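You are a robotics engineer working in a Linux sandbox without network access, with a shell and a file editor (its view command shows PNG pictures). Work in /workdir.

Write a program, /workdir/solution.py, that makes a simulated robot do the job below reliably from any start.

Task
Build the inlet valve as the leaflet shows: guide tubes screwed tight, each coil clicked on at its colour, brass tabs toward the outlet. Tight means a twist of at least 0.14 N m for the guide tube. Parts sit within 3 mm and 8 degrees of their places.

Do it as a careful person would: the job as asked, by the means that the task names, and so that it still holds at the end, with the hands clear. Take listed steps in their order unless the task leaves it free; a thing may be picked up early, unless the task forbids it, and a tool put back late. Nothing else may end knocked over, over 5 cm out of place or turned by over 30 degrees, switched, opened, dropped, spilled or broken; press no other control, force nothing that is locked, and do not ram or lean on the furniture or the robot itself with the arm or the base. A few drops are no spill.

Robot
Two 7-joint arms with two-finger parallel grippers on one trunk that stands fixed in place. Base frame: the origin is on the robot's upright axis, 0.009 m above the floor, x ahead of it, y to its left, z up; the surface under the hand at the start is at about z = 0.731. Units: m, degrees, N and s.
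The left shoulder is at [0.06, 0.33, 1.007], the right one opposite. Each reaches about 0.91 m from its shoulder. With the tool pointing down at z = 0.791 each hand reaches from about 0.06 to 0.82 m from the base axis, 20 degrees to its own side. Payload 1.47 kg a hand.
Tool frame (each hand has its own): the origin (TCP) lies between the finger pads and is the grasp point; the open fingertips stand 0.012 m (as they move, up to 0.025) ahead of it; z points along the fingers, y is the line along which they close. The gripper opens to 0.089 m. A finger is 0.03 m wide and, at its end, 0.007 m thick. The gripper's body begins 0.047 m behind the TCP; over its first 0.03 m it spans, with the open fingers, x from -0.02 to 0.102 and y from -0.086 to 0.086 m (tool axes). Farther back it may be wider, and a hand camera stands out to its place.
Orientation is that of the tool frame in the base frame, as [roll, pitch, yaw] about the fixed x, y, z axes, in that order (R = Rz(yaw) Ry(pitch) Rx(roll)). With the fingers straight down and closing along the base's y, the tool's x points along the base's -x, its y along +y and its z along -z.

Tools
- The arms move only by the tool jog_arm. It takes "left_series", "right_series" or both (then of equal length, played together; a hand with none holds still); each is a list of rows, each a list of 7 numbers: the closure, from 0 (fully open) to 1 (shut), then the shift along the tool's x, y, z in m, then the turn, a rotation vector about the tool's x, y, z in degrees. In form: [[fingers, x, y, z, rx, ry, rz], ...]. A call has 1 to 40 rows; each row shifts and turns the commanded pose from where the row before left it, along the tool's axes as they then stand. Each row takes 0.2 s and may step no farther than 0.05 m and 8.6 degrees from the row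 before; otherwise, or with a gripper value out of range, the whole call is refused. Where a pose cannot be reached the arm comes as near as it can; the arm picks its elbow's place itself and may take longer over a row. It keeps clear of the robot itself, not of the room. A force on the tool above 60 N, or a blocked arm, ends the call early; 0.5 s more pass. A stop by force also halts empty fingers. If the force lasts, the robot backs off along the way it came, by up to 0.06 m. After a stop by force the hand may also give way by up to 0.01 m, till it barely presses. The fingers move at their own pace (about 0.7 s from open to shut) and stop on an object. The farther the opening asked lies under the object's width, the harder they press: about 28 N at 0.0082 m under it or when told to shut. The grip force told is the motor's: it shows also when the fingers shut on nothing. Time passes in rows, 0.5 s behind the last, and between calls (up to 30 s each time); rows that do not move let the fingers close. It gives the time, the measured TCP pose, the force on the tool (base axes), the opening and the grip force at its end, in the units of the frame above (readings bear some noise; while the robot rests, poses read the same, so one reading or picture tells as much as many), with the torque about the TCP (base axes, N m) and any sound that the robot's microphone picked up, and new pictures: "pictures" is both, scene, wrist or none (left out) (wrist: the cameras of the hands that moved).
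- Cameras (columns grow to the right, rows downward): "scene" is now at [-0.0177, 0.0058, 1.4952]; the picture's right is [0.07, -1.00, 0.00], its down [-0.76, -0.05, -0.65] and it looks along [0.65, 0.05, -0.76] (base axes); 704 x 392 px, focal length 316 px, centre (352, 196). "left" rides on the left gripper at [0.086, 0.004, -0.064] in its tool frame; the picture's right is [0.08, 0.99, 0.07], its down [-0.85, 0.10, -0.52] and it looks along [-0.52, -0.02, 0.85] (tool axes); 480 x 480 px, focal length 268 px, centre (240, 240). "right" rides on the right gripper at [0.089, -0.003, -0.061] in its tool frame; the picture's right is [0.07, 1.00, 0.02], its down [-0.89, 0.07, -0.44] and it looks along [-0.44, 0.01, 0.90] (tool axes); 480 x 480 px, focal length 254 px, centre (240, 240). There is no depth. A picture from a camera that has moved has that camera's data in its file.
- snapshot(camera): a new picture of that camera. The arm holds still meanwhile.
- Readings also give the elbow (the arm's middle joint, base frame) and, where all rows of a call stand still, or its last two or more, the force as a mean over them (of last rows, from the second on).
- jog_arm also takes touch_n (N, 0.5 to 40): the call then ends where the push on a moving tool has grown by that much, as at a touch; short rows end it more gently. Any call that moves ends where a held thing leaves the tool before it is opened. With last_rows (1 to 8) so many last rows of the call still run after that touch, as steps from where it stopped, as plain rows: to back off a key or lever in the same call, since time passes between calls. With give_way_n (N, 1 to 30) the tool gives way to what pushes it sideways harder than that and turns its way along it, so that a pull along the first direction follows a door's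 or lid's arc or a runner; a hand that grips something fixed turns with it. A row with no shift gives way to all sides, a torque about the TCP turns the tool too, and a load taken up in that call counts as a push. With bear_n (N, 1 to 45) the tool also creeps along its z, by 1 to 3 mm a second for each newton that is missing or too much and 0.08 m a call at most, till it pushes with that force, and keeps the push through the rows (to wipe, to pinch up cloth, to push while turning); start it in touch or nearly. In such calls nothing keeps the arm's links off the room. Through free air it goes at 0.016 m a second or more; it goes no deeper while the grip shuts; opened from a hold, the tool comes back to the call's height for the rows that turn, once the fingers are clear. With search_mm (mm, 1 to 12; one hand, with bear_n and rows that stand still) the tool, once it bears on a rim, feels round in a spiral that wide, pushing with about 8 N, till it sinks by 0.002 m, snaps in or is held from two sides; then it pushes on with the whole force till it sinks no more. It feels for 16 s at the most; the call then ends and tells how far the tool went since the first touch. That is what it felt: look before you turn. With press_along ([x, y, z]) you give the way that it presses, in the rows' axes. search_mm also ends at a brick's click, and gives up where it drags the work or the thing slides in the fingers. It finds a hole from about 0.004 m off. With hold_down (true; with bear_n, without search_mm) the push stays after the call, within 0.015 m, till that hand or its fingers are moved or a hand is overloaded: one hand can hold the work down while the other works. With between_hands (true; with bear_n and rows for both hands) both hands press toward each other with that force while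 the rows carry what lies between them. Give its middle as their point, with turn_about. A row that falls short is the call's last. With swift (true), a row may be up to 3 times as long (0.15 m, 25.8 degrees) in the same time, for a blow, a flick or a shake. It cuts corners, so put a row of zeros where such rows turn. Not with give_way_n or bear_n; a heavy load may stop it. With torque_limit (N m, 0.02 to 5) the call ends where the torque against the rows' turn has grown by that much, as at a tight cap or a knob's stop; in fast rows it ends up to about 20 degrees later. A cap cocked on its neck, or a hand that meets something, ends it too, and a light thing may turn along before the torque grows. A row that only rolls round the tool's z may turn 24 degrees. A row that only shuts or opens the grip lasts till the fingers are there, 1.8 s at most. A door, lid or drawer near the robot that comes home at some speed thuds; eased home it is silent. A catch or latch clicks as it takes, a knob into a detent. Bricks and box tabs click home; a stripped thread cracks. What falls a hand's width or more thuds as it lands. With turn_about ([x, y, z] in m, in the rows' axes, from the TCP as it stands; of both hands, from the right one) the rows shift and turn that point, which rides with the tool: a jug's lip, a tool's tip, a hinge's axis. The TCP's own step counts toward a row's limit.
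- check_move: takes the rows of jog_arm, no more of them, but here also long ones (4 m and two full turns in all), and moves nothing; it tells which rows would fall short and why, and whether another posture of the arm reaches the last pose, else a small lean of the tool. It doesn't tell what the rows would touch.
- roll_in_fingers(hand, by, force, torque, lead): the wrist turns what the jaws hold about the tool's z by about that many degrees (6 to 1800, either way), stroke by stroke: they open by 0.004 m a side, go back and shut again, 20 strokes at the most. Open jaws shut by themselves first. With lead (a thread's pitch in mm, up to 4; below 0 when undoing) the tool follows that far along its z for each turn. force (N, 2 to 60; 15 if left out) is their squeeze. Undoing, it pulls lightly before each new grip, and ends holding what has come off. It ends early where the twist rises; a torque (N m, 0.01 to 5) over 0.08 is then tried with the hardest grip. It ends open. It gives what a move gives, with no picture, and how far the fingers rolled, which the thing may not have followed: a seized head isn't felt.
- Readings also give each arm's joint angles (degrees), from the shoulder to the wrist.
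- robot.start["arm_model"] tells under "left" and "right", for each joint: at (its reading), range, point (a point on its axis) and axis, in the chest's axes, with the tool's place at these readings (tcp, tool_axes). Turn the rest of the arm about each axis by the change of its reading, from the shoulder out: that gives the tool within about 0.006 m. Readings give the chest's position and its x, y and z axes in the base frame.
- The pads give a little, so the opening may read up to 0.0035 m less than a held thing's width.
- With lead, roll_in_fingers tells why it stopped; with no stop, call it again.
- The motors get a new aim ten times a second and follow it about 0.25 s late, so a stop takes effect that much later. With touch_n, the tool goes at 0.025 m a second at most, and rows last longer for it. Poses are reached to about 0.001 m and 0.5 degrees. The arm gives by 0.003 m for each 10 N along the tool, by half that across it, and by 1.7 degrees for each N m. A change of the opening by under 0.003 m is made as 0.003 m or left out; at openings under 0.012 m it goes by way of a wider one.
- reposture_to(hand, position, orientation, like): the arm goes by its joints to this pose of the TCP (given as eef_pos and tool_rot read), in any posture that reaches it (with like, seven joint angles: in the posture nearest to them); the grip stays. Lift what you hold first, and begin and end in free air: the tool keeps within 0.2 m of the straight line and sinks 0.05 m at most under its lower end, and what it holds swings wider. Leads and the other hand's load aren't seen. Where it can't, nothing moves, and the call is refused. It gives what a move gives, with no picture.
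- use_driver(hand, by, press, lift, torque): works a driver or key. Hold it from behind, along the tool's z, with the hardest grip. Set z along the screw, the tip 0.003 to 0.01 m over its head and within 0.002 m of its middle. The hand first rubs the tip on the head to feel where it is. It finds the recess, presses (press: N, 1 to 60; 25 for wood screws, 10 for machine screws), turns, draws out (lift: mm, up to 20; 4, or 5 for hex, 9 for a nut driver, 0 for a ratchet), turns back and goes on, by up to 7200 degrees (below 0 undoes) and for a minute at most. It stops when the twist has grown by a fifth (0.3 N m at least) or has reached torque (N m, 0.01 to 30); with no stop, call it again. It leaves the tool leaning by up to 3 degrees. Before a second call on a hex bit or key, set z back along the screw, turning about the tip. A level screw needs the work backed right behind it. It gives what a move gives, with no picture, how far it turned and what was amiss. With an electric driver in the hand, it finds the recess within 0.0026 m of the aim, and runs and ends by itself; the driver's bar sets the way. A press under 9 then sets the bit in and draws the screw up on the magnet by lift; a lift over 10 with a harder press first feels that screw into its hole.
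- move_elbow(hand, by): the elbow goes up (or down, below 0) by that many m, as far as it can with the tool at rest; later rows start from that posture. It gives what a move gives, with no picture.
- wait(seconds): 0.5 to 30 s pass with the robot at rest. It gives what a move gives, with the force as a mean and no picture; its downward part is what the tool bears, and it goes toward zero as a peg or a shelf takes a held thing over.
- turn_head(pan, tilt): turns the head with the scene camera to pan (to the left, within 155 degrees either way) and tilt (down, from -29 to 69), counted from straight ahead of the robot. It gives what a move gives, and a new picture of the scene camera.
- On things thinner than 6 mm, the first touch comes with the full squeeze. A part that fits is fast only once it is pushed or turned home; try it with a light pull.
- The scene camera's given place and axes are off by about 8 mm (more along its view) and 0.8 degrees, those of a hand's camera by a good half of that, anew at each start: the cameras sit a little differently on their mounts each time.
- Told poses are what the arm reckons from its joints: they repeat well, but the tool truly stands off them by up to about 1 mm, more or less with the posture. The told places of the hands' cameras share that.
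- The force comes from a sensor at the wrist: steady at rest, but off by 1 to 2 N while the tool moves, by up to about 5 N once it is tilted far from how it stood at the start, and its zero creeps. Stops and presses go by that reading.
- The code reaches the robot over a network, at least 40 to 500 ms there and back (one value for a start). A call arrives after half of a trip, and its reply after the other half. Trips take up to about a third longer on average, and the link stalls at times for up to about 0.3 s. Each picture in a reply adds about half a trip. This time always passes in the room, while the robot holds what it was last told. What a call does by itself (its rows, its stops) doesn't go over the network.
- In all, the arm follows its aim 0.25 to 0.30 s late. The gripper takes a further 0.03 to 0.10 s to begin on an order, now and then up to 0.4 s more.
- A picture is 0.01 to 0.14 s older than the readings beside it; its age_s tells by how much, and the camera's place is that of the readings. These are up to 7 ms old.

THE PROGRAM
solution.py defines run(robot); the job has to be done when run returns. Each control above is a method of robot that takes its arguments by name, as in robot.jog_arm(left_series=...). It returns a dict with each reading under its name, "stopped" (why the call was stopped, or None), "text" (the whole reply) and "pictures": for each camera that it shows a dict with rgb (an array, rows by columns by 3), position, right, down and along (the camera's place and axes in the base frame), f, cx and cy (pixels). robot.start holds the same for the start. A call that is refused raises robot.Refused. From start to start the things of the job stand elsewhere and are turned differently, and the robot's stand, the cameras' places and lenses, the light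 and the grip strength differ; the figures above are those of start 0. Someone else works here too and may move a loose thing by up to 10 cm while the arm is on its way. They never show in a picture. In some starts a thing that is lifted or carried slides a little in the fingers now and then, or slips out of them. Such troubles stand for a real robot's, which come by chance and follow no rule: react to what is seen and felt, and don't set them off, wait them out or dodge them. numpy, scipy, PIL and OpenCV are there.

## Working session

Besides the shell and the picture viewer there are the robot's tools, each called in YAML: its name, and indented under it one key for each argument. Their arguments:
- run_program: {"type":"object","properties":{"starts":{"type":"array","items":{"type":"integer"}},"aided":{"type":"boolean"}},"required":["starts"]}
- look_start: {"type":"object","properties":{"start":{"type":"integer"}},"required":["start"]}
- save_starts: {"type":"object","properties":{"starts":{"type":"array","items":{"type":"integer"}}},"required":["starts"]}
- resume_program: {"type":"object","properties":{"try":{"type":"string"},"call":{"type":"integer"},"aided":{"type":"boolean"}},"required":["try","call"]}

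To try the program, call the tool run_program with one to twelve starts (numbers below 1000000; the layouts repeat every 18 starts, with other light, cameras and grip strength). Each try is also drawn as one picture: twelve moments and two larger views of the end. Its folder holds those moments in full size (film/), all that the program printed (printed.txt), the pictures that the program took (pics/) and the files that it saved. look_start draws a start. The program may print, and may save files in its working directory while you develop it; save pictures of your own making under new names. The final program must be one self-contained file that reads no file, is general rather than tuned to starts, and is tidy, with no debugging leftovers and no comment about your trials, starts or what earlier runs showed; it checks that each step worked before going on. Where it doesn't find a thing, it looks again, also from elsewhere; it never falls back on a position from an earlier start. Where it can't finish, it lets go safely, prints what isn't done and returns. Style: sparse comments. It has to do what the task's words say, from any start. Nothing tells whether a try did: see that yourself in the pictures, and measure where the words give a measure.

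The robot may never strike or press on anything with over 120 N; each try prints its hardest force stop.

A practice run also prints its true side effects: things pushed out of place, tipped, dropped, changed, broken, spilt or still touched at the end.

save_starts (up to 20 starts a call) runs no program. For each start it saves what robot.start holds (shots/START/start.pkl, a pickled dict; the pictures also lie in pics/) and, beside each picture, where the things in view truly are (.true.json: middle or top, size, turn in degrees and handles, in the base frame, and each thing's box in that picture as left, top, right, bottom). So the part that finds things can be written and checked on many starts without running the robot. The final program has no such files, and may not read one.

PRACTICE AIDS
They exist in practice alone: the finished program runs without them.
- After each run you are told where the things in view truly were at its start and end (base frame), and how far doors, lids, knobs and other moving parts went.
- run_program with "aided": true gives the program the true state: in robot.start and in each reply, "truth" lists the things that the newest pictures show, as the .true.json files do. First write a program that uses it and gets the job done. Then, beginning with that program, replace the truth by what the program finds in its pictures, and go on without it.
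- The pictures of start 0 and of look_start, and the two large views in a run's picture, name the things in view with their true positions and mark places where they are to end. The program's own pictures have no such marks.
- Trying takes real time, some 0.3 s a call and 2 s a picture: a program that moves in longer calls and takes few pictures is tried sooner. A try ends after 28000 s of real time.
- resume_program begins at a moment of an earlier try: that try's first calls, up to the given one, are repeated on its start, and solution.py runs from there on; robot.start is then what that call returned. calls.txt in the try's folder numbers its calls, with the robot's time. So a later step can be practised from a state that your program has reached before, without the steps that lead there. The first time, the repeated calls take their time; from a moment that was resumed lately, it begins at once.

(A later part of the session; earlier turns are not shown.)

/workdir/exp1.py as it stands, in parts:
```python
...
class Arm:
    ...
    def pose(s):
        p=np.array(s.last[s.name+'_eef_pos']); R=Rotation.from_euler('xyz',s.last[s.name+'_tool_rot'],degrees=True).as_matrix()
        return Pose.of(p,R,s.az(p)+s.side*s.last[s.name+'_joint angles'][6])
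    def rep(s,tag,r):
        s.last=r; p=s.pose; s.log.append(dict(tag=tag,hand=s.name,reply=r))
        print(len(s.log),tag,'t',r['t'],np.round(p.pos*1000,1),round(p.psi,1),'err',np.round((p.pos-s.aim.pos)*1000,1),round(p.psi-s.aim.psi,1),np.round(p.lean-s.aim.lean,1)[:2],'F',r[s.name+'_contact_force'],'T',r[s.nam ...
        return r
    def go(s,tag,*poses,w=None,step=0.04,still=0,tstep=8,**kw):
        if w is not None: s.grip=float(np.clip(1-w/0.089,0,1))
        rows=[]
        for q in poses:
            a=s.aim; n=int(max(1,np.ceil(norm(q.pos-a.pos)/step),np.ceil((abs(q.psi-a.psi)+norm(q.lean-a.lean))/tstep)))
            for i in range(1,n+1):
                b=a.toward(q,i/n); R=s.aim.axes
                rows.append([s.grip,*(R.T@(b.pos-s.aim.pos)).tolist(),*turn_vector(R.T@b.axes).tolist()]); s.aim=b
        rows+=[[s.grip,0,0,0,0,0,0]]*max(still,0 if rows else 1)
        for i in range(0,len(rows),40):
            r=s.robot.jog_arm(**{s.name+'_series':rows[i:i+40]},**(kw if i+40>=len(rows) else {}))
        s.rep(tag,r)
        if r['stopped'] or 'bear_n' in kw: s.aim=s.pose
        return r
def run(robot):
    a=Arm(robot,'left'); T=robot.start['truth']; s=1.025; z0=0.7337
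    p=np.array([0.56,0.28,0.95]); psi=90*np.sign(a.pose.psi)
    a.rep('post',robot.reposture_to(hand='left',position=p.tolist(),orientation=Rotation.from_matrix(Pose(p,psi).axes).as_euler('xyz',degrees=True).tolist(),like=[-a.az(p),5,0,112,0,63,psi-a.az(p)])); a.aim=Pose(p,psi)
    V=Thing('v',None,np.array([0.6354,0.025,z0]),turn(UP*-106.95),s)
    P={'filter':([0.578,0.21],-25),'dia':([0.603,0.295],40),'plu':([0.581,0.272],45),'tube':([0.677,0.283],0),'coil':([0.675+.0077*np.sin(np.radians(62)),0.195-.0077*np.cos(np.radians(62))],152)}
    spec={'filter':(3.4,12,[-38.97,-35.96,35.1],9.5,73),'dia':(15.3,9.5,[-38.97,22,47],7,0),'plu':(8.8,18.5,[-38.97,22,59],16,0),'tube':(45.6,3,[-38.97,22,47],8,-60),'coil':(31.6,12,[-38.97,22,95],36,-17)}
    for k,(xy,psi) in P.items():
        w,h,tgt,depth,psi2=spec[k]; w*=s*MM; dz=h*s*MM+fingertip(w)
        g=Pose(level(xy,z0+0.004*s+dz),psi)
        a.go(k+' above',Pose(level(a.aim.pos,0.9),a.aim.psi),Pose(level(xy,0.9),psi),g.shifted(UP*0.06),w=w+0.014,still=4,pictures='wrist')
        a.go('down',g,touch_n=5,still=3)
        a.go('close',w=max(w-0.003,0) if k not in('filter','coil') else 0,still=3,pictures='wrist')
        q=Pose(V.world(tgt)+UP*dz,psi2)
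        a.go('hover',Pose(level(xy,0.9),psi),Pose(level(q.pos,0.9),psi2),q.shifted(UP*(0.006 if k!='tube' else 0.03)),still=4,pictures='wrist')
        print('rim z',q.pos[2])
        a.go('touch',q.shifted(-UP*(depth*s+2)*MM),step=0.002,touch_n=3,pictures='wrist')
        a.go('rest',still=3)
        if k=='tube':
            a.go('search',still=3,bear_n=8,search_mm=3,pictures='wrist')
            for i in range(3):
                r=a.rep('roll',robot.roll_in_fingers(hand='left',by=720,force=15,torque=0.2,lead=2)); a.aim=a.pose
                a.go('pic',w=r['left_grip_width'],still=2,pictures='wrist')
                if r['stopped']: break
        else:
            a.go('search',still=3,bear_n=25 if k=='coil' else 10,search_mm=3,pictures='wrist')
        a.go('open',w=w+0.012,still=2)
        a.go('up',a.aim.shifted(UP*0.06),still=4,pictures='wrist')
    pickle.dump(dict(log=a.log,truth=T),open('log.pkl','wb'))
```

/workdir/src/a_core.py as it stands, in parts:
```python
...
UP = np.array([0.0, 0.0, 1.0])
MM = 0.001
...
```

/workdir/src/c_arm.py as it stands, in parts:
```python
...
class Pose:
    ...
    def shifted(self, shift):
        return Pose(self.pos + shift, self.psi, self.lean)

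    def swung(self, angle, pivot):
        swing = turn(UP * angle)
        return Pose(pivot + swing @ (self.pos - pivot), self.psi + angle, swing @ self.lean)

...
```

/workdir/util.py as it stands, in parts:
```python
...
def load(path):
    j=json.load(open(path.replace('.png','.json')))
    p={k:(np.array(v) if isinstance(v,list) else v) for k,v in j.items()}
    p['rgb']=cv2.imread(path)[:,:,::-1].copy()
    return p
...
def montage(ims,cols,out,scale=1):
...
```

View /workdir/pics/a.png

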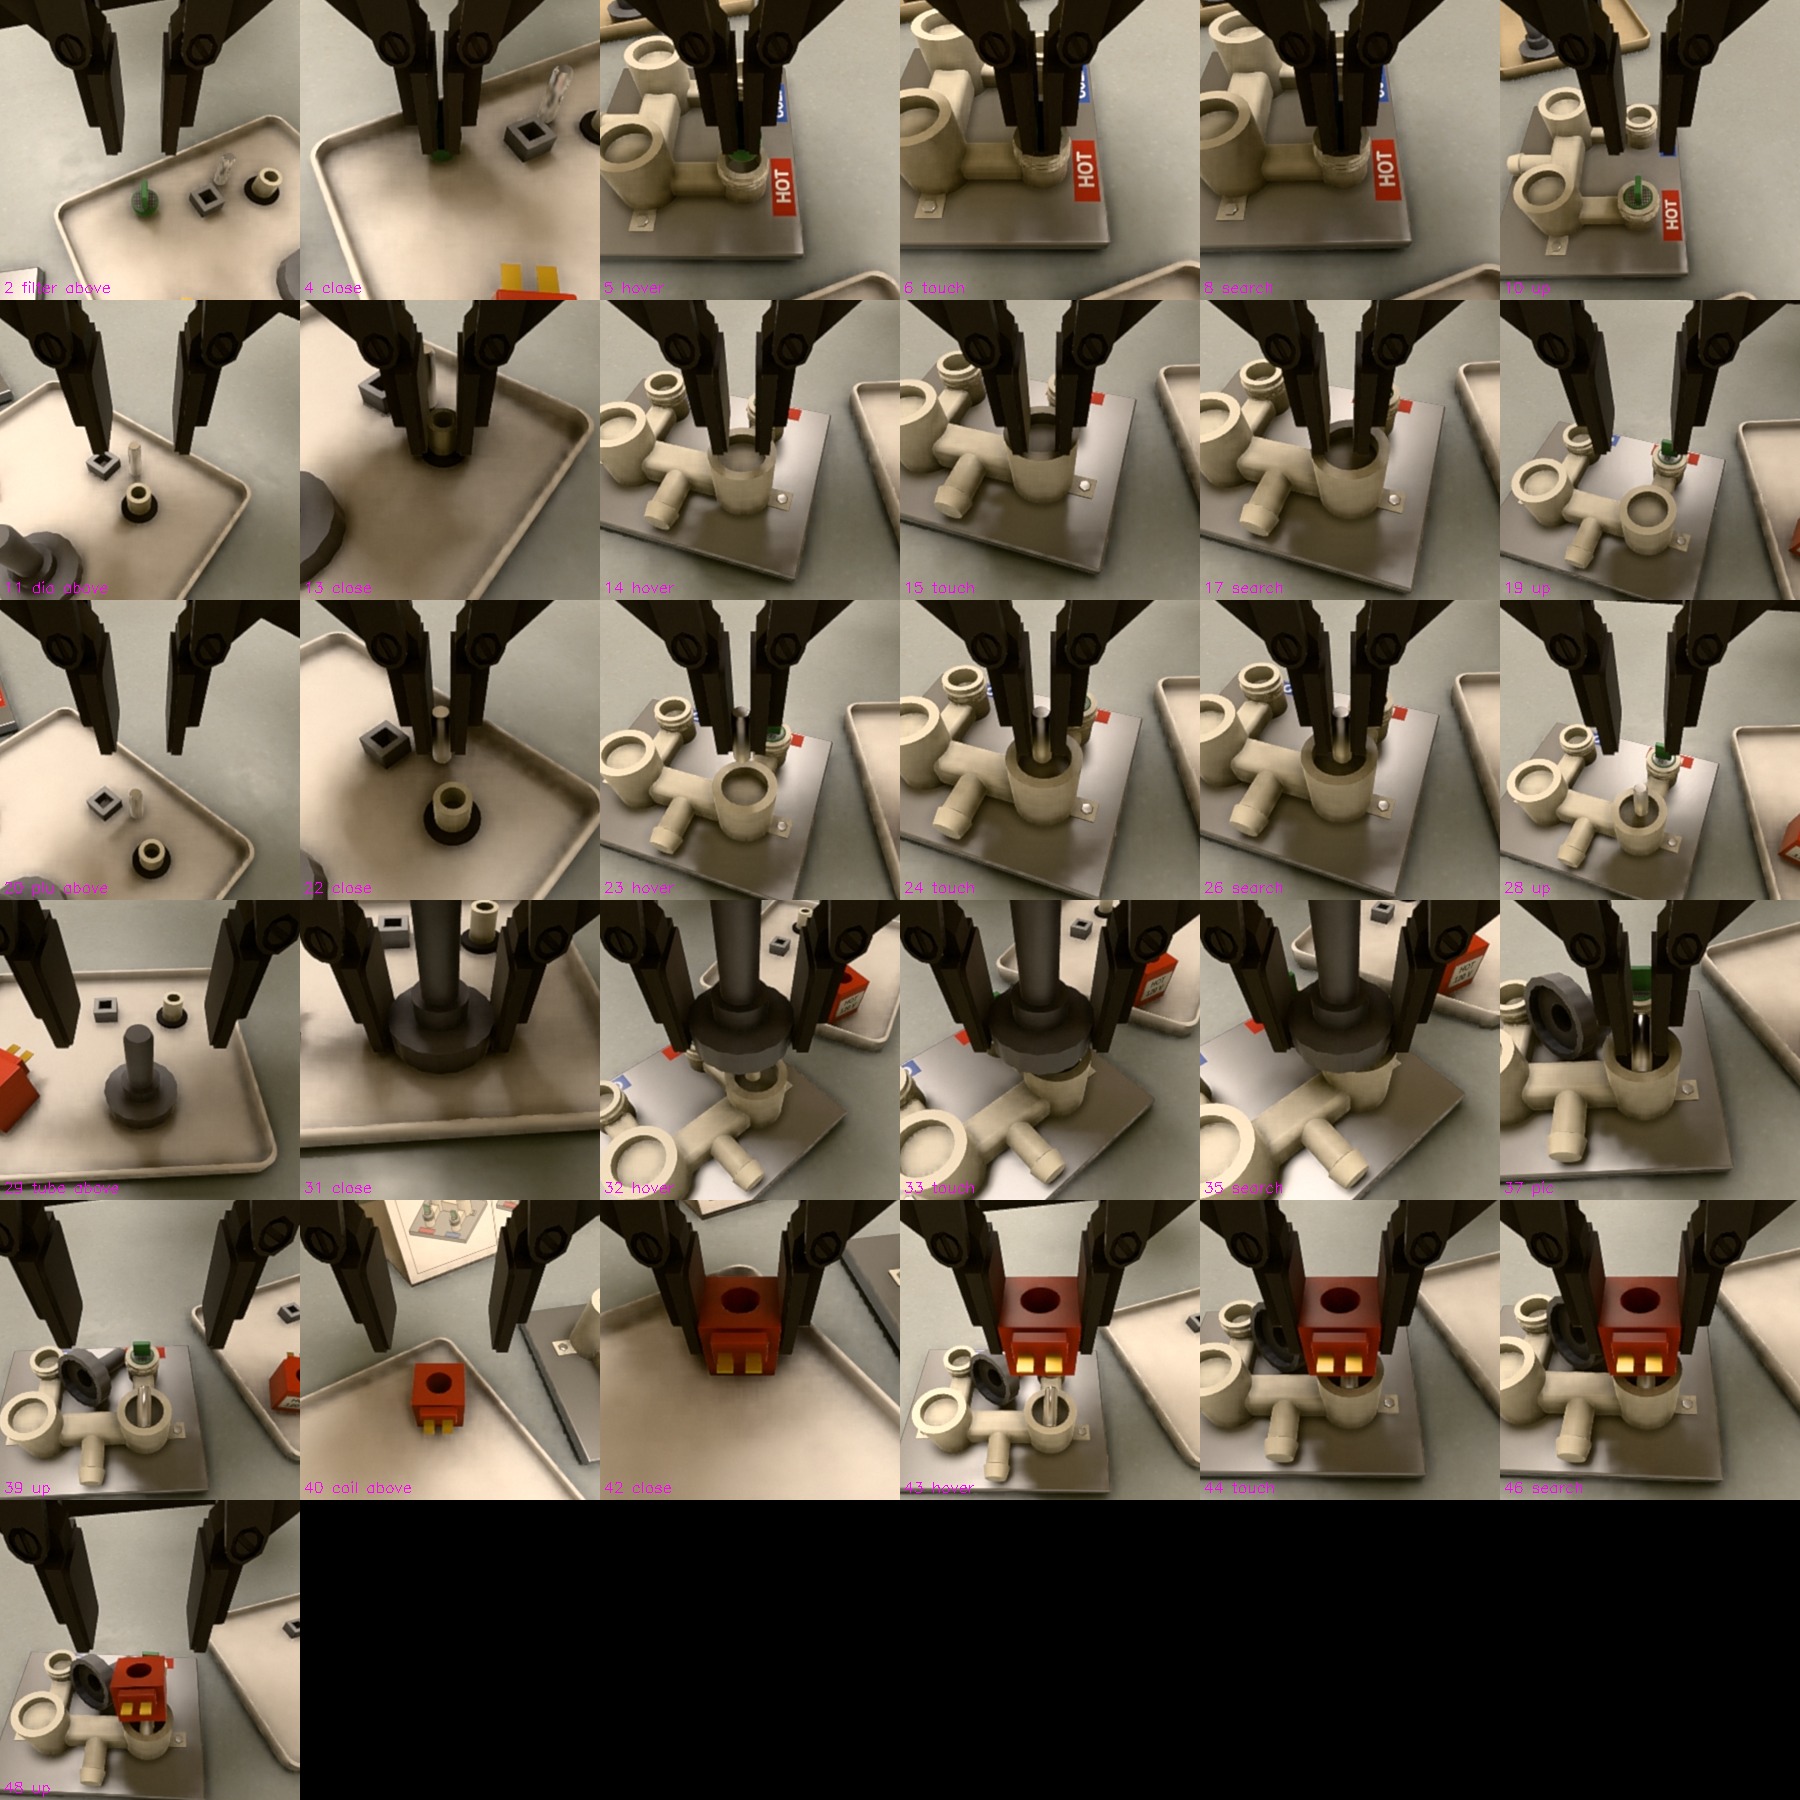

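```bash
cd /workdir && python3 - <<'E'
s=open('exp1.py').read()
s=s.replace("""        if r['stopped'] or 'bear_n' in kw: s.aim=s.pose
""","""        if r['stopped'] or 'bear_n' in kw: s.aim=s.pose
        elif poses and still>=4 and norm(s.pose.pos-s.aim.pos)>0.0011:
            s.aim=s.pose; return s.go(tag+' again',poses[-1],still=still,**kw)
""")
s=s.replace("'|',r['stopped'],","'|',")
i=s.index("        a.go('rest',still=3)"); j=s.index("        a.go('open'")
s=s[:i]+"""        sunk=(q.pos[2]-a.pose.pos[2])/MM/s; print('SUNK',sunk)
        if sunk<2.5:
            a.go('search',still=3,bear_n=5,search_mm=2,pictures='wrist')
        if k=='tube':
            for i in range(8):
                r=a.rep('roll',robot.roll_in_fingers(hand='left',by=180,force=15,torque=0.2,lead=2)); a.aim=a.pose
                a.rep('pic',robot.snapshot(camera='left')); print([(t['name'],t['centre'],t['yaw'],t['tilt']) for t in a.last['truth'] if t['name'] in('guide tube','inlet valve body')])
                if r['stopped']: break
        if k=='coil':
            a.go('press',a.aim.shifted(-UP*0.02),step=0.002,touch_n=35,pictures='wrist')
"""+s[j:]
open('exp1.py','w').write(s)
E
cat src/a_core.py src/c_arm.py exp1.py > solution.py
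```

```text
(no output)
```

run_program:
  starts: [5]
  aided: true

```text
start 5: the program crashed; ended at 122 s after 31 calls; force stops 0; side effects: the hand isn't clear of iv tube0; picture: runs/009_start5/film.png
truly, at the start (base frame, m): inlet valve body middle [0.636, 0.025, 0.758], turned -107.0 degrees; diaphragm middle [0.603, 0.295, 0.748], turned 166.0 degrees; plunger middle [0.581, 0.272, 0.752], turned -164.0 degrees; filter screen middle [0.578, 0.21, 0.75], turned -25.0 degrees; diaphragm middle [0.587, -0.186, 0.748], turned -33.0 degrees; plunger middle [0.58, -0.234, 0.752], turned -50.0 degrees; filter screen middle [0.604, -0.299, 0.75], turned 91.0 degrees; guide tube middle [0.677, 0.283, 0.767], turned 118.0 degrees; red coil middle [0.675, 0.195, 0.753], turned 62.0 degrees; guide tube middle [0.663, -0.173, 0.767], turned -121.0 degrees; blue coil middle [0.658, -0.299, 0.753], turned 29.0 degrees; beige parts tray middle [0.63, -0.25, 0.741], turned -86.0 degrees
truly, at the end (base frame, m): inlet valve body middle [0.636, 0.024, 0.758], turned -107.0 degrees; filter screen middle [0.613, 0.072, 0.772], turned 72.0 degrees; diaphragm middle [0.587, -0.186, 0.748], turned -33.0 degrees; plunger middle [0.58, -0.234, 0.752], turned -50.0 degrees; filter screen middle [0.604, -0.299, 0.75], turned 91.0 degrees; guide tube middle [0.67, 0.055, 0.809], turned -123.0 degrees; red coil middle [0.675, 0.195, 0.753], turned 62.0 degrees; guide tube middle [0.663, -0.173, 0.767], turned -121.0 degrees; blue coil middle [0.658, -0.299, 0.753], turned 29.0 degrees; white parts tray middle [0.64, 0.254, 0.741], turned -87.0 degrees; valve leaflet middle [0.934, -0.044, 0.865], turned -86.0 degrees; beige parts tray middle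 [0.63, -0.25, 0.741], turned -86.0 degrees
es on the row's line, as far along as the tool got"]
SUNK 11.46723901000606
22 open t 66.5 [668.8  56.8 825.2] -0.2 err [0. 0. 0.] 0.0 [0. 0.] F [-0.1, 0.5, 0.0] T [-0.08, 0.0, -0.01] w 0.0211 0.1 | []
23 up t 68.4 [668.9  56.7 884.6] -0.2 err [ 0.1 -0.1 -0.6] 0.0 [0. 0.] F [0.0, 0.2, 0.2] T [-0.03, -0.01, -0.01] w 0.0211 0.0 | []
24 tube above t 71.9 [676.4 282.7 822.3] -0.2 err [-0.6 -0.3 -0.7] -0.2 [-0.1  0.1] F [-0.3, 0.6, 0.2] T [-0.09, -0.04, 0.0] w 0.0611 0.0 | []
25 down t 75.8 [676.5 282.7 762.1] -0.2 err [-0.5 -0.3 -0.9] -0.2 [-0.1  0.1] F [-0.4, 0.1, 0.1] T [-0.02, -0.05, -0.01] w 0.0611 0.1 | []
26 close t 77.4 [676.6 282.7 762.3] -0.2 err [-0.4 -0.3 -0.7] -0.2 [-0.1  0.1] F [-0.3, 0.1, 0.6] T [-0.03, -0.04, 0.0] w 0.0474 18.8 | []
27 hover t 81.9 [668.2  56.4 836.5] -59.8 err [-0.4 -0.2 -0.5] 0.2 [-0.2 -0. ] F [-0.1, 0.2, -0.2] T [-0.02, 0.0, 0.0] w 0.0474 18.4 | []
rim z 0.8070395761896815
28 touch t 86.4 [668.4  56.9 805.6] -59.8 err [-0.2  0.3  8.8] 0.2 [-0.2 -0. ] F [0.4, 0.3, 0.8] T [-0.06, 0.03, 0.01] w 0.0474 18.4 | ["stopped in row 18 (left hand): the force on the tool changed by as much as was asked; the commanded pose now lies on the row's line, as far along as the tool got"]
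SUNK 1.4044645752990155
29 search t 103.9 [670.   56.2 804.5] -60.7 err [ 1.6 -0.7 -1.1] -0.9 [0.2 0.1] F [-1.7, 4.3, 5.4] T [-0.08, 0.11, 0.01] w 0.0474 18.7 | ['the left tool went since the first touch: [0.0014, -0.0009, -0.001]']
30 roll t 121.8 [669.5  55.6 804. ] -59.7 err [-0.5 -0.6 -0.5] 1.0 [0.1 0.2] F [0.1, 0.4, 0.0] T [-0.07, 0.03, -0.01] w 0.0699 0.1 | ['fingers rolled: 180.0', 'strokes: 3']
Traceback (most recent call last):
  File "solution.py", line 318, in run
    a.rep('pic',robot.snapshot(camera='left')); print([(t['name'],t['centre'],t['yaw'],t['tilt']) for t in a.last['truth'] if t['name'] in('guide tube','inlet valve body')])
    ~~~~~^^^^^^^^^^^^^^^^^^^^^^^^^^^^^^^^^^^^^
  File "solution.py", line 276, in rep
    s.last=r; p=s.pose; s.log.append(dict(tag=tag,hand=s.name,reply=r))
                ^^^^^^
  File "solution.py", line 273, in pose
    p=np.array(s.last[s.name+'_eef_pos']); R=Rotation.from_euler('xyz',s.last[s.name+'_tool_rot'],degrees=True).as_matrix()
               ~~~~~~^^^^^^^^^^^^^^^^^^^
KeyError: 'left_eef_pos'
```

```bash
cd /workdir && cut -c1-330 runs/009_start5/printed.txt | head -48; cat > show1.py <<'E'
from dev import *
L=pickle.load(open(f'runs/{sys.argv[1]}/log.pkl','rb'))
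ims=[]
for i,e in enumerate(L['log']):
    if e['reply'].get('pictures') and i>=int(sys.argv[2]):
        im=e['reply']['pictures']['left']['rgb'][::-1,::-1][20:320,90:390].copy()
        cv2.putText(im,f"{i+1} {e['tag']}",(3,292),0,0.5,(255,0,255),1); ims.append(im)
montage(ims[:30],6,'pics/a.png')
E
python3 show1.py 009_start5 8
```

```text
1 post t 2.6 [560.2 280.9 949.6] 89.9 err [ 190.6 -303.1  -72.4] -90.1 [ 0.1 -0.1] F [-0.3, 0.2, 0.0] T [-0.04, -0.04, -0.01] w 0.0888 0.1 | []
2 filter above t 8.8 [578.4 209.8 834. ] -25.2 err [ 0.4 -0.2  0.4] -0.2 [0.2 0. ] F [-0.3, 0.0, 0.0] T [0.0, -0.05, 0.0] w 0.0181 0.1 | []
3 down t 12.7 [578.1 209.6 773.7] -25.2 err [ 0.1 -0.4  0.1] -0.2 [0.2 0. ] F [0.2, 0.0, 0.3] T [-0.01, 0.03, 0.0] w 0.0181 0.0 | []
4 close t 14.2 [578.1 209.6 773.7] -25.2 err [ 0.1 -0.4  0.1] -0.2 [0.2 0. ] F [0.0, 0.0, 0.2] T [0.0, 0.0, 0.0] w 0.0041 25.9 | []
5 hover t 19.9 [611.7  73.8 811.6] 73.0 err [-0.1 -0.2  0.1] 0.0 [0.  0.1] F [0.0, 0.4, 0.1] T [-0.05, 0.0, 0.0] w 0.0041 26.1 | []
rim z 0.8054965672494495
6 touch t 23.0 [611.8  73.8 795. ] 73.0 err [ 0.  -0.2  1.2] -0.0 [0.  0.1] F [-0.1, 0.1, 0.5] T [0.01, 0.01, -0.01] w 0.0041 25.6 | ["stopped in row 9 (left hand): the force on the tool changed by as much as was asked; the commanded pose now lies on the row's line, as far along as the tool got"]
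SUNK 10.240553414097048
7 open t 24.5 [611.9  73.8 795. ] 73.0 err [0.1 0.  0. ] 0.0 [0. 0.] F [0.0, 0.1, -0.1] T [-0.01, -0.01, -0.01] w 0.0159 0.0 | []
8 up t 26.5 [610.7  74.3 855.2] 73.0 err [-1.1  0.5  0.2] 0.0 [0. 0.] F [-0.2, 0.1, 0.1] T [-0.01, -0.03, 0.0] w 0.0159 0.0 | []
9 up again t 28.4 [612.1  72.9 855.1] 73.0 err [ 0.3 -0.9  0.1] 0.0 [0. 0.] F [-0.4, 0.1, 0.1] T [-0.02, -0.07, -0.01] w 0.0159 0.0 | []
10 dia above t 32.1 [603.3 294.5 831.6] 40.0 err [ 0.3 -0.5  0.1] 0.0 [ 0.2 -0.1] F [-0.1, 0.1, 0.0] T [0.0, -0.02, 0.0] w 0.03 0.0 | []
11 down t 36.0 [603.9 294.4 771.3] 40.0 err [ 0.9 -0.6 -0.2] 0.0 [ 0.2 -0.1] F [0.0, 0.3, 0.2] T [-0.04, 0.01, -0.01] w 0.03 0.0 | []
12 close t 37.6 [604.  294.4 771.6] 40.0 err [ 1.  -0.6  0.1] 0.0 [ 0.2 -0.1] F [0.1, 0.1, 0.6] T [-0.05, -0.01, -0.01] w 0.0126 4.4 | []
13 hover t 41.9 [669.1  56.2 821.7] 0.1 err [ 0.5 -0.4  0.1] 0.1 [ 0.1 -0.4] F [0.1, 0.2, -0.1] T [-0.02, 0.02, 0.0] w 0.0126 4.6 | []
rim z 0.8156002922673524
14 touch t 44.6 [669.3  56.1 808.3] 0.1 err [ 0.7 -0.5  1.9] 0.1 [ 0.1 -0.3] F [-0.2, 0.3, 0.3] T [-0.03, 0.0, -0.01] w 0.0126 4.7 | ["stopped in row 8 (left hand): the force on the tool changed by as much as was asked; the commanded pose now lies on the row's line, as far along as the tool got"]
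SUNK 7.12223635839259
15 open t 46.2 [669.4  56.1 808.2] 0.1 err [ 0.1  0.  -0.1] 0.0 [0. 0.] F [-0.1, 0.2, 0.4] T [-0.04, -0.01, -0.01] w 0.0281 0.1 | []
16 up t 48.2 [669.9  56.1 868.3] 0.1 err [ 0.6  0.  -0. ] -0.0 [-0.1  0.2] F [-0.2, 0.0, -0.1] T [-0.01, -0.03, -0.01] w 0.0281 0.1 | []
17 plu above t 51.7 [581.5 272.9 840.2] 44.6 err [ 0.5  0.9 -0.4] -0.4 [-0.1  0.4] F [-0.2, 0.0, 0.1] T [0.0, -0.02, 0.0] w 0.0233 0.1 | []
18 down t 55.6 [581.1 272.8 780.9] 44.7 err [0.1 0.8 0.3] -0.3 [-0.1  0.4] F [0.2, 0.4, 0.4] T [-0.06, 0.02, 0.0] w 0.0233 0.1 | []
19 close t 57.3 [581.1 272.7 779.9] 44.6 err [ 0.1  0.7 -0.7] -0.4 [-0.1  0.4] F [0.0, 0.4, 0.0] T [-0.06, -0.01, -0.01] w 0.0092 18.5 | []
20 hover t 61.2 [668.8  57.  842.7] -0.2 err [ 0.2  0.4 -0.3] -0.2 [-0.1  0.1] F [0.0, -0.1, 0.1] T [0.01, 0.0, -0.01] w 0.0092 19.1 | []
rim z 0.8369539199852563
21 touch t 64.5 [668.8  56.8 825.2] -0.2 err [0.2 0.2 6.6] -0.2 [-0.1  0.1] F [-0.2, 0.6, 1.4] T [-0.08, -0.02, -0.01] w 0.0092 18.6 | ["stopped in row 12 (left hand): the force on the tool changed by as much as was asked; the commanded pose now lies on the row's line, as far along as the tool got"]
SUNK 11.46723901000606
22 open t 66.5 [668.8  56.8 825.2] -0.2 err [0. 0. 0.] 0.0 [0. 0.] F [-0.1, 0.5, 0.0] T [-0.08, 0.0, -0.01] w 0.0211 0.1 | []
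23 up t 68.4 [668.9  56.7 884.6] -0.2 err [ 0.1 -0.1 -0.6] 0.0 [0. 0.] F [0.0, 0.2, 0.2] T [-0.03, -0.01, -0.01] w 0.0211 0.0 | []
24 tube above t 71.9 [676.4 282.7 822.3] -0.2 err [-0.6 -0.3 -0.7] -0.2 [-0.1  0.1] F [-0.3, 0.6, 0.2] T [-0.09, -0.04, 0.0] w 0.0611 0.0 | []
25 down t 75.8 [676.5 282.7 762.1] -0.2 err [-0.5 -0.3 -0.9] -0.2 [-0.1  0.1] F [-0.4, 0.1, 0.1] T [-0.02, -0.05, -0.01] w 0.0611 0.1 | []
26 close t 77.4 [676.6 282.7 762.3] -0.2 err [-0.4 -0.3 -0.7] -0.2 [-0.1  0.1] F [-0.3, 0.1, 0.6] T [-0.03, -0.04, 0.0] w 0.0474 18.8 | []
27 hover t 81.9 [668.2  56.4 836.5] -59.8 err [-0.4 -0.2 -0.5] 0.2 [-0.2 -0. ] F [-0.1, 0.2, -0.2] T [-0.02, 0.0, 0.0] w 0.0474 18.4 | []
rim z 0.8070395761896815
28 touch t 86.4 [668.4  56.9 805.6] -59.8 err [-0.2  0.3  8.8] 0.2 [-0.2 -0. ] F [0.4, 0.3, 0.8] T [-0.06, 0.03, 0.01] w 0.0474 18.4 | ["stopped in row 18 (left hand): the force on the tool changed by as much as was asked; the commanded pose now lies on the row's line, as far along as the tool got"]
SUNK 1.4044645752990155
29 search t 103.9 [670.   56.2 804.5] -60.7 err [ 1.6 -0.7 -1.1] -0.9 [0.2 0.1] F [-1.7, 4.3, 5.4] T [-0.08, 0.11, 0.01] w 0.0474 18.7 | ['the left tool went since the first touch: [0.0014, -0.0009, -0.001]']
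30 roll t 121.8 [669.5  55.6 804. ] -59.7 err [-0.5 -0.6 -0.5] 1.0 [0.1 0.2] F [0.1, 0.4, 0.0] T [-0.07, 0.03, -0.01] w 0.0699 0.1 | ['fingers rolled: 180.0', 'strokes: 3']
Traceback (most recent call last):
  File "solution.py", line 318, in run
    a.rep('pic',robot.snapshot(camera='left')); print([(t['name'],t['centre'],t['yaw'],t['tilt']) for t in a.last['truth'] if t['name'] in('guide tube','inlet valve body')])
    ~~~~~^^^^^^^^^^^^^^^^^^^^^^^^^^^^^^^^^^^^^
  File "solution.py", line 276, in rep
    s.last=r; p=s.pose; s.log.append(dict(tag=tag,hand=s.name,reply=r))Traceback (most recent call last):
  File "/workdir/show1.py", line 2, in <module>
    L=pickle.load(open(f'runs/{sys.argv[1]}/log.pkl','rb'))
                  ~~~~^^^^^^^^^^^^^^^^^^^^^^^^^^^^^^^^^^^^
FileNotFoundError: [Errno 2] No such file or directory: 'runs/009_start5/log.pkl'
```

View /workdir/pics/a.png

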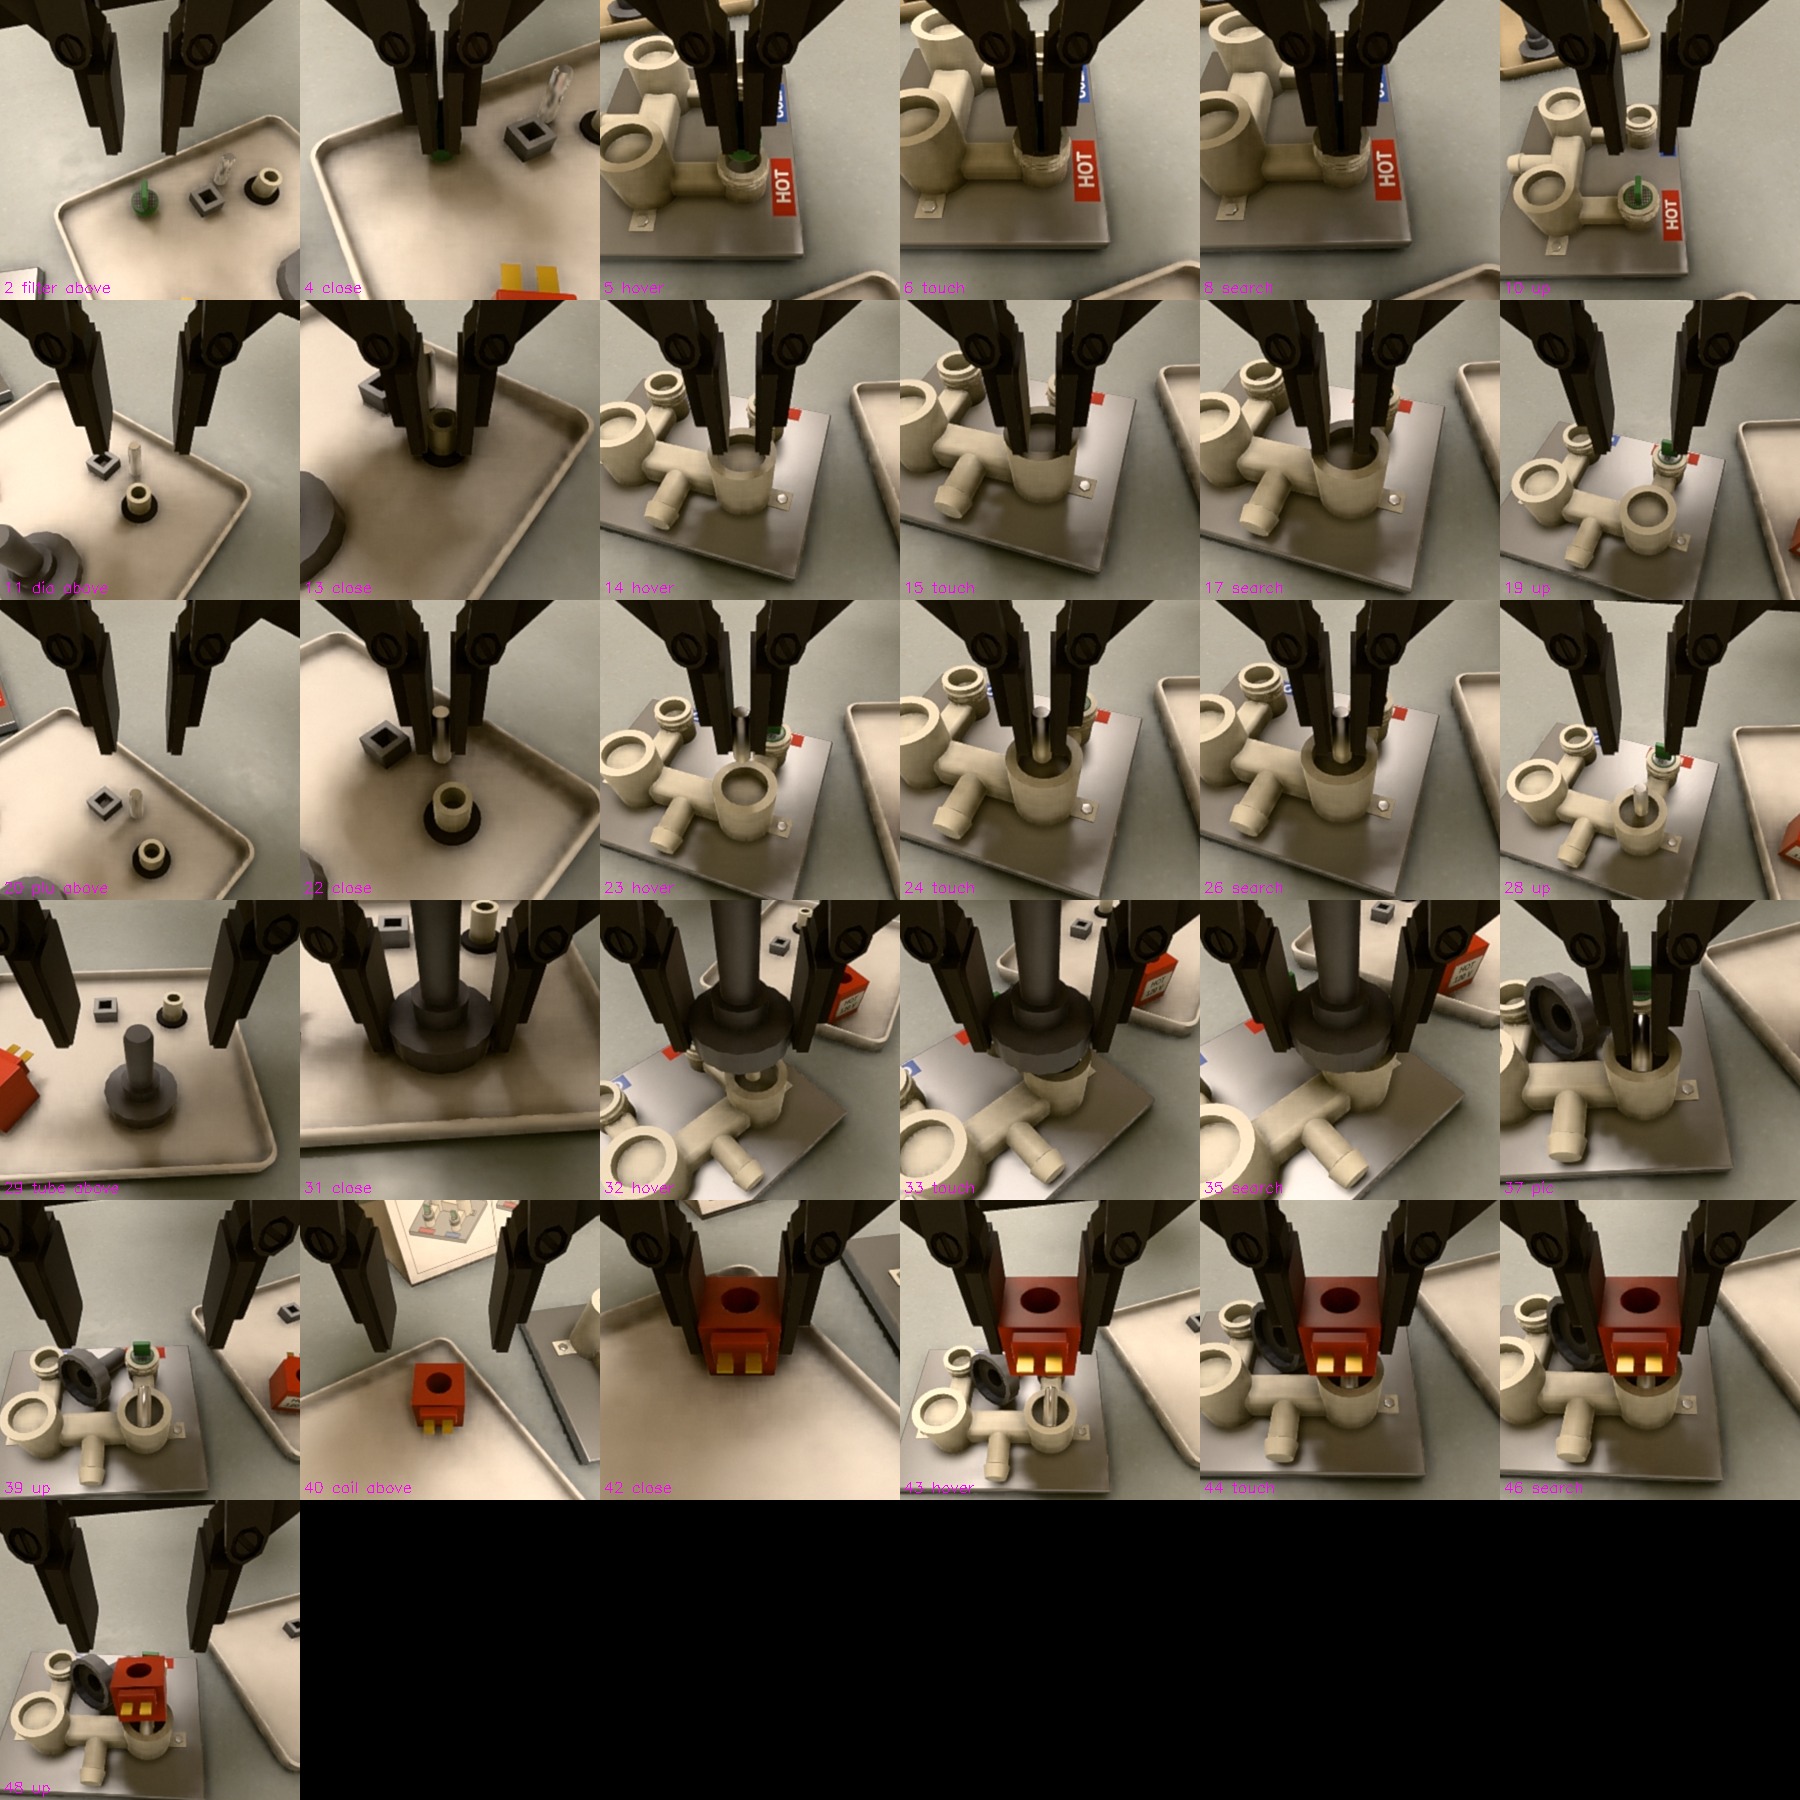

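```bash
cd /workdir && sed -n 26,31p runs/009_start5/calls.txt | cut -c1-150; python3 - <<'E'
s=open('exp1.py').read()
s=s[:s.index('def run(')]
open('exp_arm.py','w').write(s)
E
cat > exp2.py <<'E'
def tr(r): print('   ',[(t['name'][:5],t['centre'],t['yaw'],t['tilt']) for t in r['truth'] if t['name'] in('guide tube','inlet valve body') and abs(t['centre'][1])<0.12])
def run(robot):
    a=Arm(robot,'left')
    for k in range(8):
        for j in range(3):
            r=a.go('turn',a.aim.swung(-45,a.aim.pos),w=0.043,bear_n=5,torque_limit=0.25,tstep=6,pictures='wrist'); tr(r)
            if r['stopped']: break
        if r['stopped']: break
        a.go('open',w=0.057)
        a.go('back',a.aim.swung(135,a.aim.pos))
        a.go('shut',w=0.043)
    for lim in (0.2,0.3,0.4):
        r=a.go('turn',a.aim.swung(-10,a.aim.pos),w=0,torque_limit=lim,tstep=1,pictures='wrist'); tr(r)
    pickle.dump(dict(log=a.log),open('log.pkl','wb'))
E
cat src/a_core.py src/c_arm.py exp_arm.py exp2.py > solution.py
```

```text
26 77.4 s jog_arm
27 81.9 s jog_arm
28 86.4 s jog_arm
29 103.9 s jog_arm
30 121.8 s roll_in_fingers
31 122.1 s snapshot
```

resume_program:
  try: "009_start5"
  call: 28
  aided: true

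```text
start 5: the program ran to its end; ended at 214 s after 51 calls; force stops 0; side effects: iv tube0 is still touched; picture: runs/010_start5/film.png
truly, at the start (base frame, m): inlet valve body middle [0.636, 0.025, 0.758], turned -107.0 degrees; diaphragm middle [0.603, 0.295, 0.748], turned 166.0 degrees; plunger middle [0.581, 0.272, 0.752], turned -164.0 degrees; filter screen middle [0.578, 0.21, 0.75], turned -25.0 degrees; diaphragm middle [0.587, -0.186, 0.748], turned -33.0 degrees; plunger middle [0.58, -0.234, 0.752], turned -50.0 degrees; filter screen middle [0.604, -0.299, 0.75], turned 91.0 degrees; guide tube middle [0.677, 0.283, 0.767], turned 118.0 degrees; red coil middle [0.675, 0.195, 0.753], turned 62.0 degrees; guide tube middle [0.663, -0.173, 0.767], turned -121.0 degrees; blue coil middle [0.658, -0.299, 0.753], turned 29.0 degrees; beige parts tray middle [0.63, -0.25, 0.741], turned -86.0 degrees
truly, at the end (base frame, m): inlet valve body middle [0.636, 0.025, 0.758], turned -107.0 degrees; filter screen middle [0.612, 0.073, 0.772], turned 73.0 degrees; diaphragm middle [0.587, -0.186, 0.748], turned -33.0 degrees; plunger middle [0.58, -0.234, 0.752], turned -50.0 degrees; filter screen middle [0.604, -0.299, 0.75], turned 91.0 degrees; guide tube middle [0.669, 0.057, 0.807], turned -162.0 degrees; red coil middle [0.675, 0.195, 0.753], turned 62.0 degrees; guide tube middle [0.663, -0.173, 0.767], turned -121.0 degrees; blue coil middle [0.658, -0.299, 0.753], turned 29.0 degrees; white parts tray middle [0.64, 0.254, 0.741], turned -87.0 degrees; valve leaflet middle [0.934, -0.044, 0.865], turned -86.0 degrees; beige parts tray middle [0.63, -0.25, 0.741], turned -86.0 degrees
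 0), ('guide', [0.669, 0.056, 0.807], 140.0, 0)]
39 turn t 182.2 [668.3  56.5 789.1] -194.0 err [-0.1  0.4 -0.2] -0.3 [ 0. -0.] F [-1.0, 1.1, 4.3] T [-0.08, 0.07, 0.01] w 0.0459 18.0 | []
    [('inlet', [0.636, 0.025, 0.758], -107.0, 0), ('guide', [0.669, 0.056, 0.807], 94.0, 0)]
40 open t 184.0 [668.2  56.5 789.2] -193.8 err [-0.1  0.   0.1] 0.2 [-0.  0.] F [0.3, 0.0, 1.1] T [-0.01, 0.04, 0.0] w 0.057 0.0 | []
41 back t 188.2 [669.2  56.1 789.6] -59.2 err [ 0.9 -0.4  0.5] -0.2 [0.1 0.1] F [-1.3, 0.2, 4.1] T [-0.02, -0.05, -0.02] w 0.057 0.0 | []
42 shut t 189.6 [669.2  56.  789.7] -59.0 err [ 0.9 -0.5  0.6] 0.0 [ 0.1 -0.1] F [-1.1, 0.5, 4.0] T [-0.07, -0.12, -0.01] w 0.0455 18.5 | []
43 turn t 192.0 [668.8  55.9 789.5] -104.2 err [ 0.5 -0.6  0.4] -0.2 [-0.1 -0.1] F [-2.6, 0.3, 6.2] T [-0.01, 0.04, 0.01] w 0.0455 18.1 | []
    [('inlet', [0.636, 0.025, 0.758], -107.0, 0), ('guide', [0.669, 0.056, 0.807], -176.0, 0)]
44 turn t 194.5 [668.4  56.1 789.3] -149.1 err [-0.4  0.2 -0.2] 0.1 [0.  0.1] F [-2.7, 1.4, 5.4] T [-0.06, -0.03, 0.01] w 0.0455 18.3 | []
    [('inlet', [0.636, 0.025, 0.758], -107.0, 0), ('guide', [0.669, 0.056, 0.807], 139.0, 0)]
45 turn t 197.0 [668.3  56.5 789.1] -194.0 err [-0.1  0.4 -0.2] 0.1 [-0.  -0.1] F [-2.2, 1.8, 5.5] T [-0.08, 0.09, 0.01] w 0.0455 17.6 | []
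    [('inlet', [0.636, 0.025, 0.758], -107.0, 0), ('guide', [0.669, 0.056, 0.807], 94.0, 0)]
46 open t 198.7 [668.3  56.6 789.2] -194.0 err [0.  0.1 0.1] 0.0 [0. 0.] F [0.2, 0.7, 0.7] T [-0.11, 0.02, 0.0] w 0.057 0.0 | []
47 back t 202.9 [669.6  55.8 789.6] -59.3 err [ 1.3 -0.7  0.5] -0.3 [-0.   0.2] F [-0.5, -0.5, 3.8] T [-0.04, -0.04, -0.01] w 0.057 0.1 | []
48 shut t 204.1 [669.6  55.9 789.7] -59.0 err [ 1.3 -0.6  0.6] -0.0 [-0.1 -0.1] F [0.0, -0.3, 4.3] T [-0.09, 0.06, -0.02] w 0.0455 18.7 | []
49 turn t 207.1 [669.3  56.  789.7] -68.9 err [ 1.  -0.5  0.6] 0.1 [-0. -0.] F [0.1, 0.8, 4.4] T [-0.08, 0.1, 0.01] w 0.0455 27.9 | []
    [('inlet', [0.636, 0.025, 0.758], -107.0, 0), ('guide', [0.669, 0.056, 0.808], -142.0, 0)]
50 turn t 210.2 [669.1  56.1 789.6] -78.9 err [ 0.8 -0.4  0.5] 0.1 [-0. -0.] F [0.0, -0.4, 4.5] T [-0.01, 0.12, 0.0] w 0.0455 27.5 | []
    [('inlet', [0.636, 0.025, 0.758], -107.0, 0), ('guide', [0.669, 0.057, 0.807], -152.0, 0)]
51 turn t 213.2 [668.9  56.2 789.6] -88.8 err [ 0.6 -0.3  0.5] 0.2 [0.1 0.1] F [-2.6, 1.5, 5.4] T [-0.09, 0.01, 0.01] w 0.0455 27.6 | []
    [('inlet', [0.636, 0.025, 0.758], -107.0, 0), ('guide', [0.669, 0.057, 0.807], -162.0, 0)]
```

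```bash
cd /workdir && cut -c1-200 runs/010_start5/printed.txt | head -22; python3 - <<'E'
from dev import *
L=pickle.load(open(f'runs/010_start5/log.pkl','rb'))
ims=[e['reply']['pictures']['left']['rgb'][::-1,::-1][0:320,80:400] for e in L['log'] if e['reply'].get('pictures')]
fs=sorted(glob.glob('runs/009_start5/pics/*left.png'))
montage([cv2.imread(f)[::-1,::-1,::-1][0:320,80:400] for f in fs[-16:-4]]+ims[0:8:2],4,'pics/a.png',1.2)
E
```

```text
1 turn t 88.9 [668.6  57.1 805.2] -105.0 err [ 0.1 -0.1 -0.2] -0.2 [ 0.1 -0. ] F [-2.1, 1.5, 5.2] T [-0.01, 0.06, 0.01] w 0.0474 18.0 | []
    [('inlet', [0.635, 0.025, 0.758], -107.0, 0), ('guide', [0.668, 0.057, 0.81], 13.0, 0)]
2 turn t 91.4 [668.5  57.  805. ] -149.9 err [-0.1 -0.1 -0.2] 0.1 [ 0.  -0.1] F [-2.1, 1.5, 5.3] T [-0.02, 0.03, 0.01] w 0.0474 18.0 | []
    [('inlet', [0.635, 0.025, 0.758], -107.0, 0), ('guide', [0.668, 0.057, 0.81], -32.0, 0)]
3 turn t 94.0 [668.5  56.9 805.2] -194.7 err [ 0.  -0.1  0.2] 0.2 [0.1 0.3] F [-2.3, 1.7, 5.0] T [-0.04, 0.07, 0.01] w 0.0474 18.4 | []
    [('inlet', [0.635, 0.025, 0.758], -107.0, 0), ('guide', [0.668, 0.057, 0.809], -77.0, 0)]
4 open t 95.7 [668.4  56.9 805.1] -194.7 err [-0.1  0.  -0.1] 0.0 [0. 0.] F [0.0, 0.6, 0.7] T [-0.09, 0.01, 0.0] w 0.0573 0.1 | []
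5 back t 99.9 [668.7  56.3 802.5] -59.7 err [ 0.2 -0.6 -2.7] 0.0 [0.2 0.1] F [0.0, 0.5, 0.3] T [-0.08, 0.0, -0.01] w 0.0573 0.1 | []
6 shut t 101.3 [668.8  56.2 802.7] -59.8 err [ 0.3 -0.7 -2.5] -0.1 [0.2 0. ] F [-0.2, 0.6, 0.6] T [-0.08, -0.03, -0.01] w 0.0459 18.8 | []
7 turn t 103.7 [668.   56.1 802.7] -104.5 err [-0.5 -0.8 -2.5] 0.2 [ 0.1 -0.1] F [-3.4, 1.5, 4.8] T [-0.03, 0.08, 0.0] w 0.0459 18.3 | []
    [('inlet', [0.635, 0.025, 0.758], -107.0, 0), ('guide', [0.668, 0.057, 0.809], -122.0, 0)]
8 turn t 106.2 [668.   56.3 802.5] -149.8 err [ 0.   0.2 -0.2] -0.3 [ 0.1 -0.1] F [-2.9, 1.9, 5.1] T [-0.05, 0.07, 0.02] w 0.0459 18.3 | []
    [('inlet', [0.636, 0.025, 0.758], -107.0, 0), ('guide', [0.669, 0.057, 0.809], -167.0, 0)]
9 turn t 108.7 [668.4  56.8 802.2] -194.5 err [ 0.4  0.5 -0.3] 0.3 [-0.  -0.1] F [-2.8, 1.6, 5.3] T [0.0, 0.05, 0.0] w 0.0459 19.2 | []
    [('inlet', [0.636, 0.025, 0.758], -107.0, 0), ('guide', [0.669, 0.056, 0.809], 149.0, 0)]
10 open t 110.4 [668.3  56.8 802.1] -194.6 err [-0.1  0.  -0.1] -0.1 [-0. -0.] F [-0.3, 0.5, 0.1] T [-0.08, -0.04, -0.01] w 0.0573 0.1 | []
11 back t 114.5 [668.2  56.1 799.2] -59.6 err [-0.2 -0.7 -3. ] -0.1 [-0.3  0.3] F [0.0, 0.5, 0.3] T [-0.08, 0.0, -0.01] w 0.0573 0.1 | []
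12 shut t 116.0 [668.7  56.5 799.5] -59.7 err [ 0.3 -0.3 -2.7] -0.2 [-0.2  0.2] F [-0.3, 0.4, 0.6] T [-0.04, -0.02, -0.01] w 0.0466 18.3 | []
13 turn t 118.4 [668.8  56.7 799.2] -105.0 err [ 0.4 -0.1 -3. ] -0.5 [-0.   0.2] F [-2.5, 1.9, 5.0] T [-0.02, 0.07, 0.01] w 0.0466 17.8 | []
    [('inlet', [0.636, 0.025, 0.758], -107.0, 0), ('guide', [0.669, 0.056, 0.809], 103.0, 0)]
14 turn t 120.9 [668.9  56.5 799. ] -149.7 err [ 0.1 -0.2 -0.2] 0.3 [ 0.1 -0. ] F [-2.5, 1.9, 4.8] T [-0.01, 0.06, 0.01] w 0.0466 18.1 | []
    [('inlet', [0.636, 0.025, 0.758], -107.0, 0), ('guide', [0.669, 0.056, 0.808], 59.0, 0)]
```

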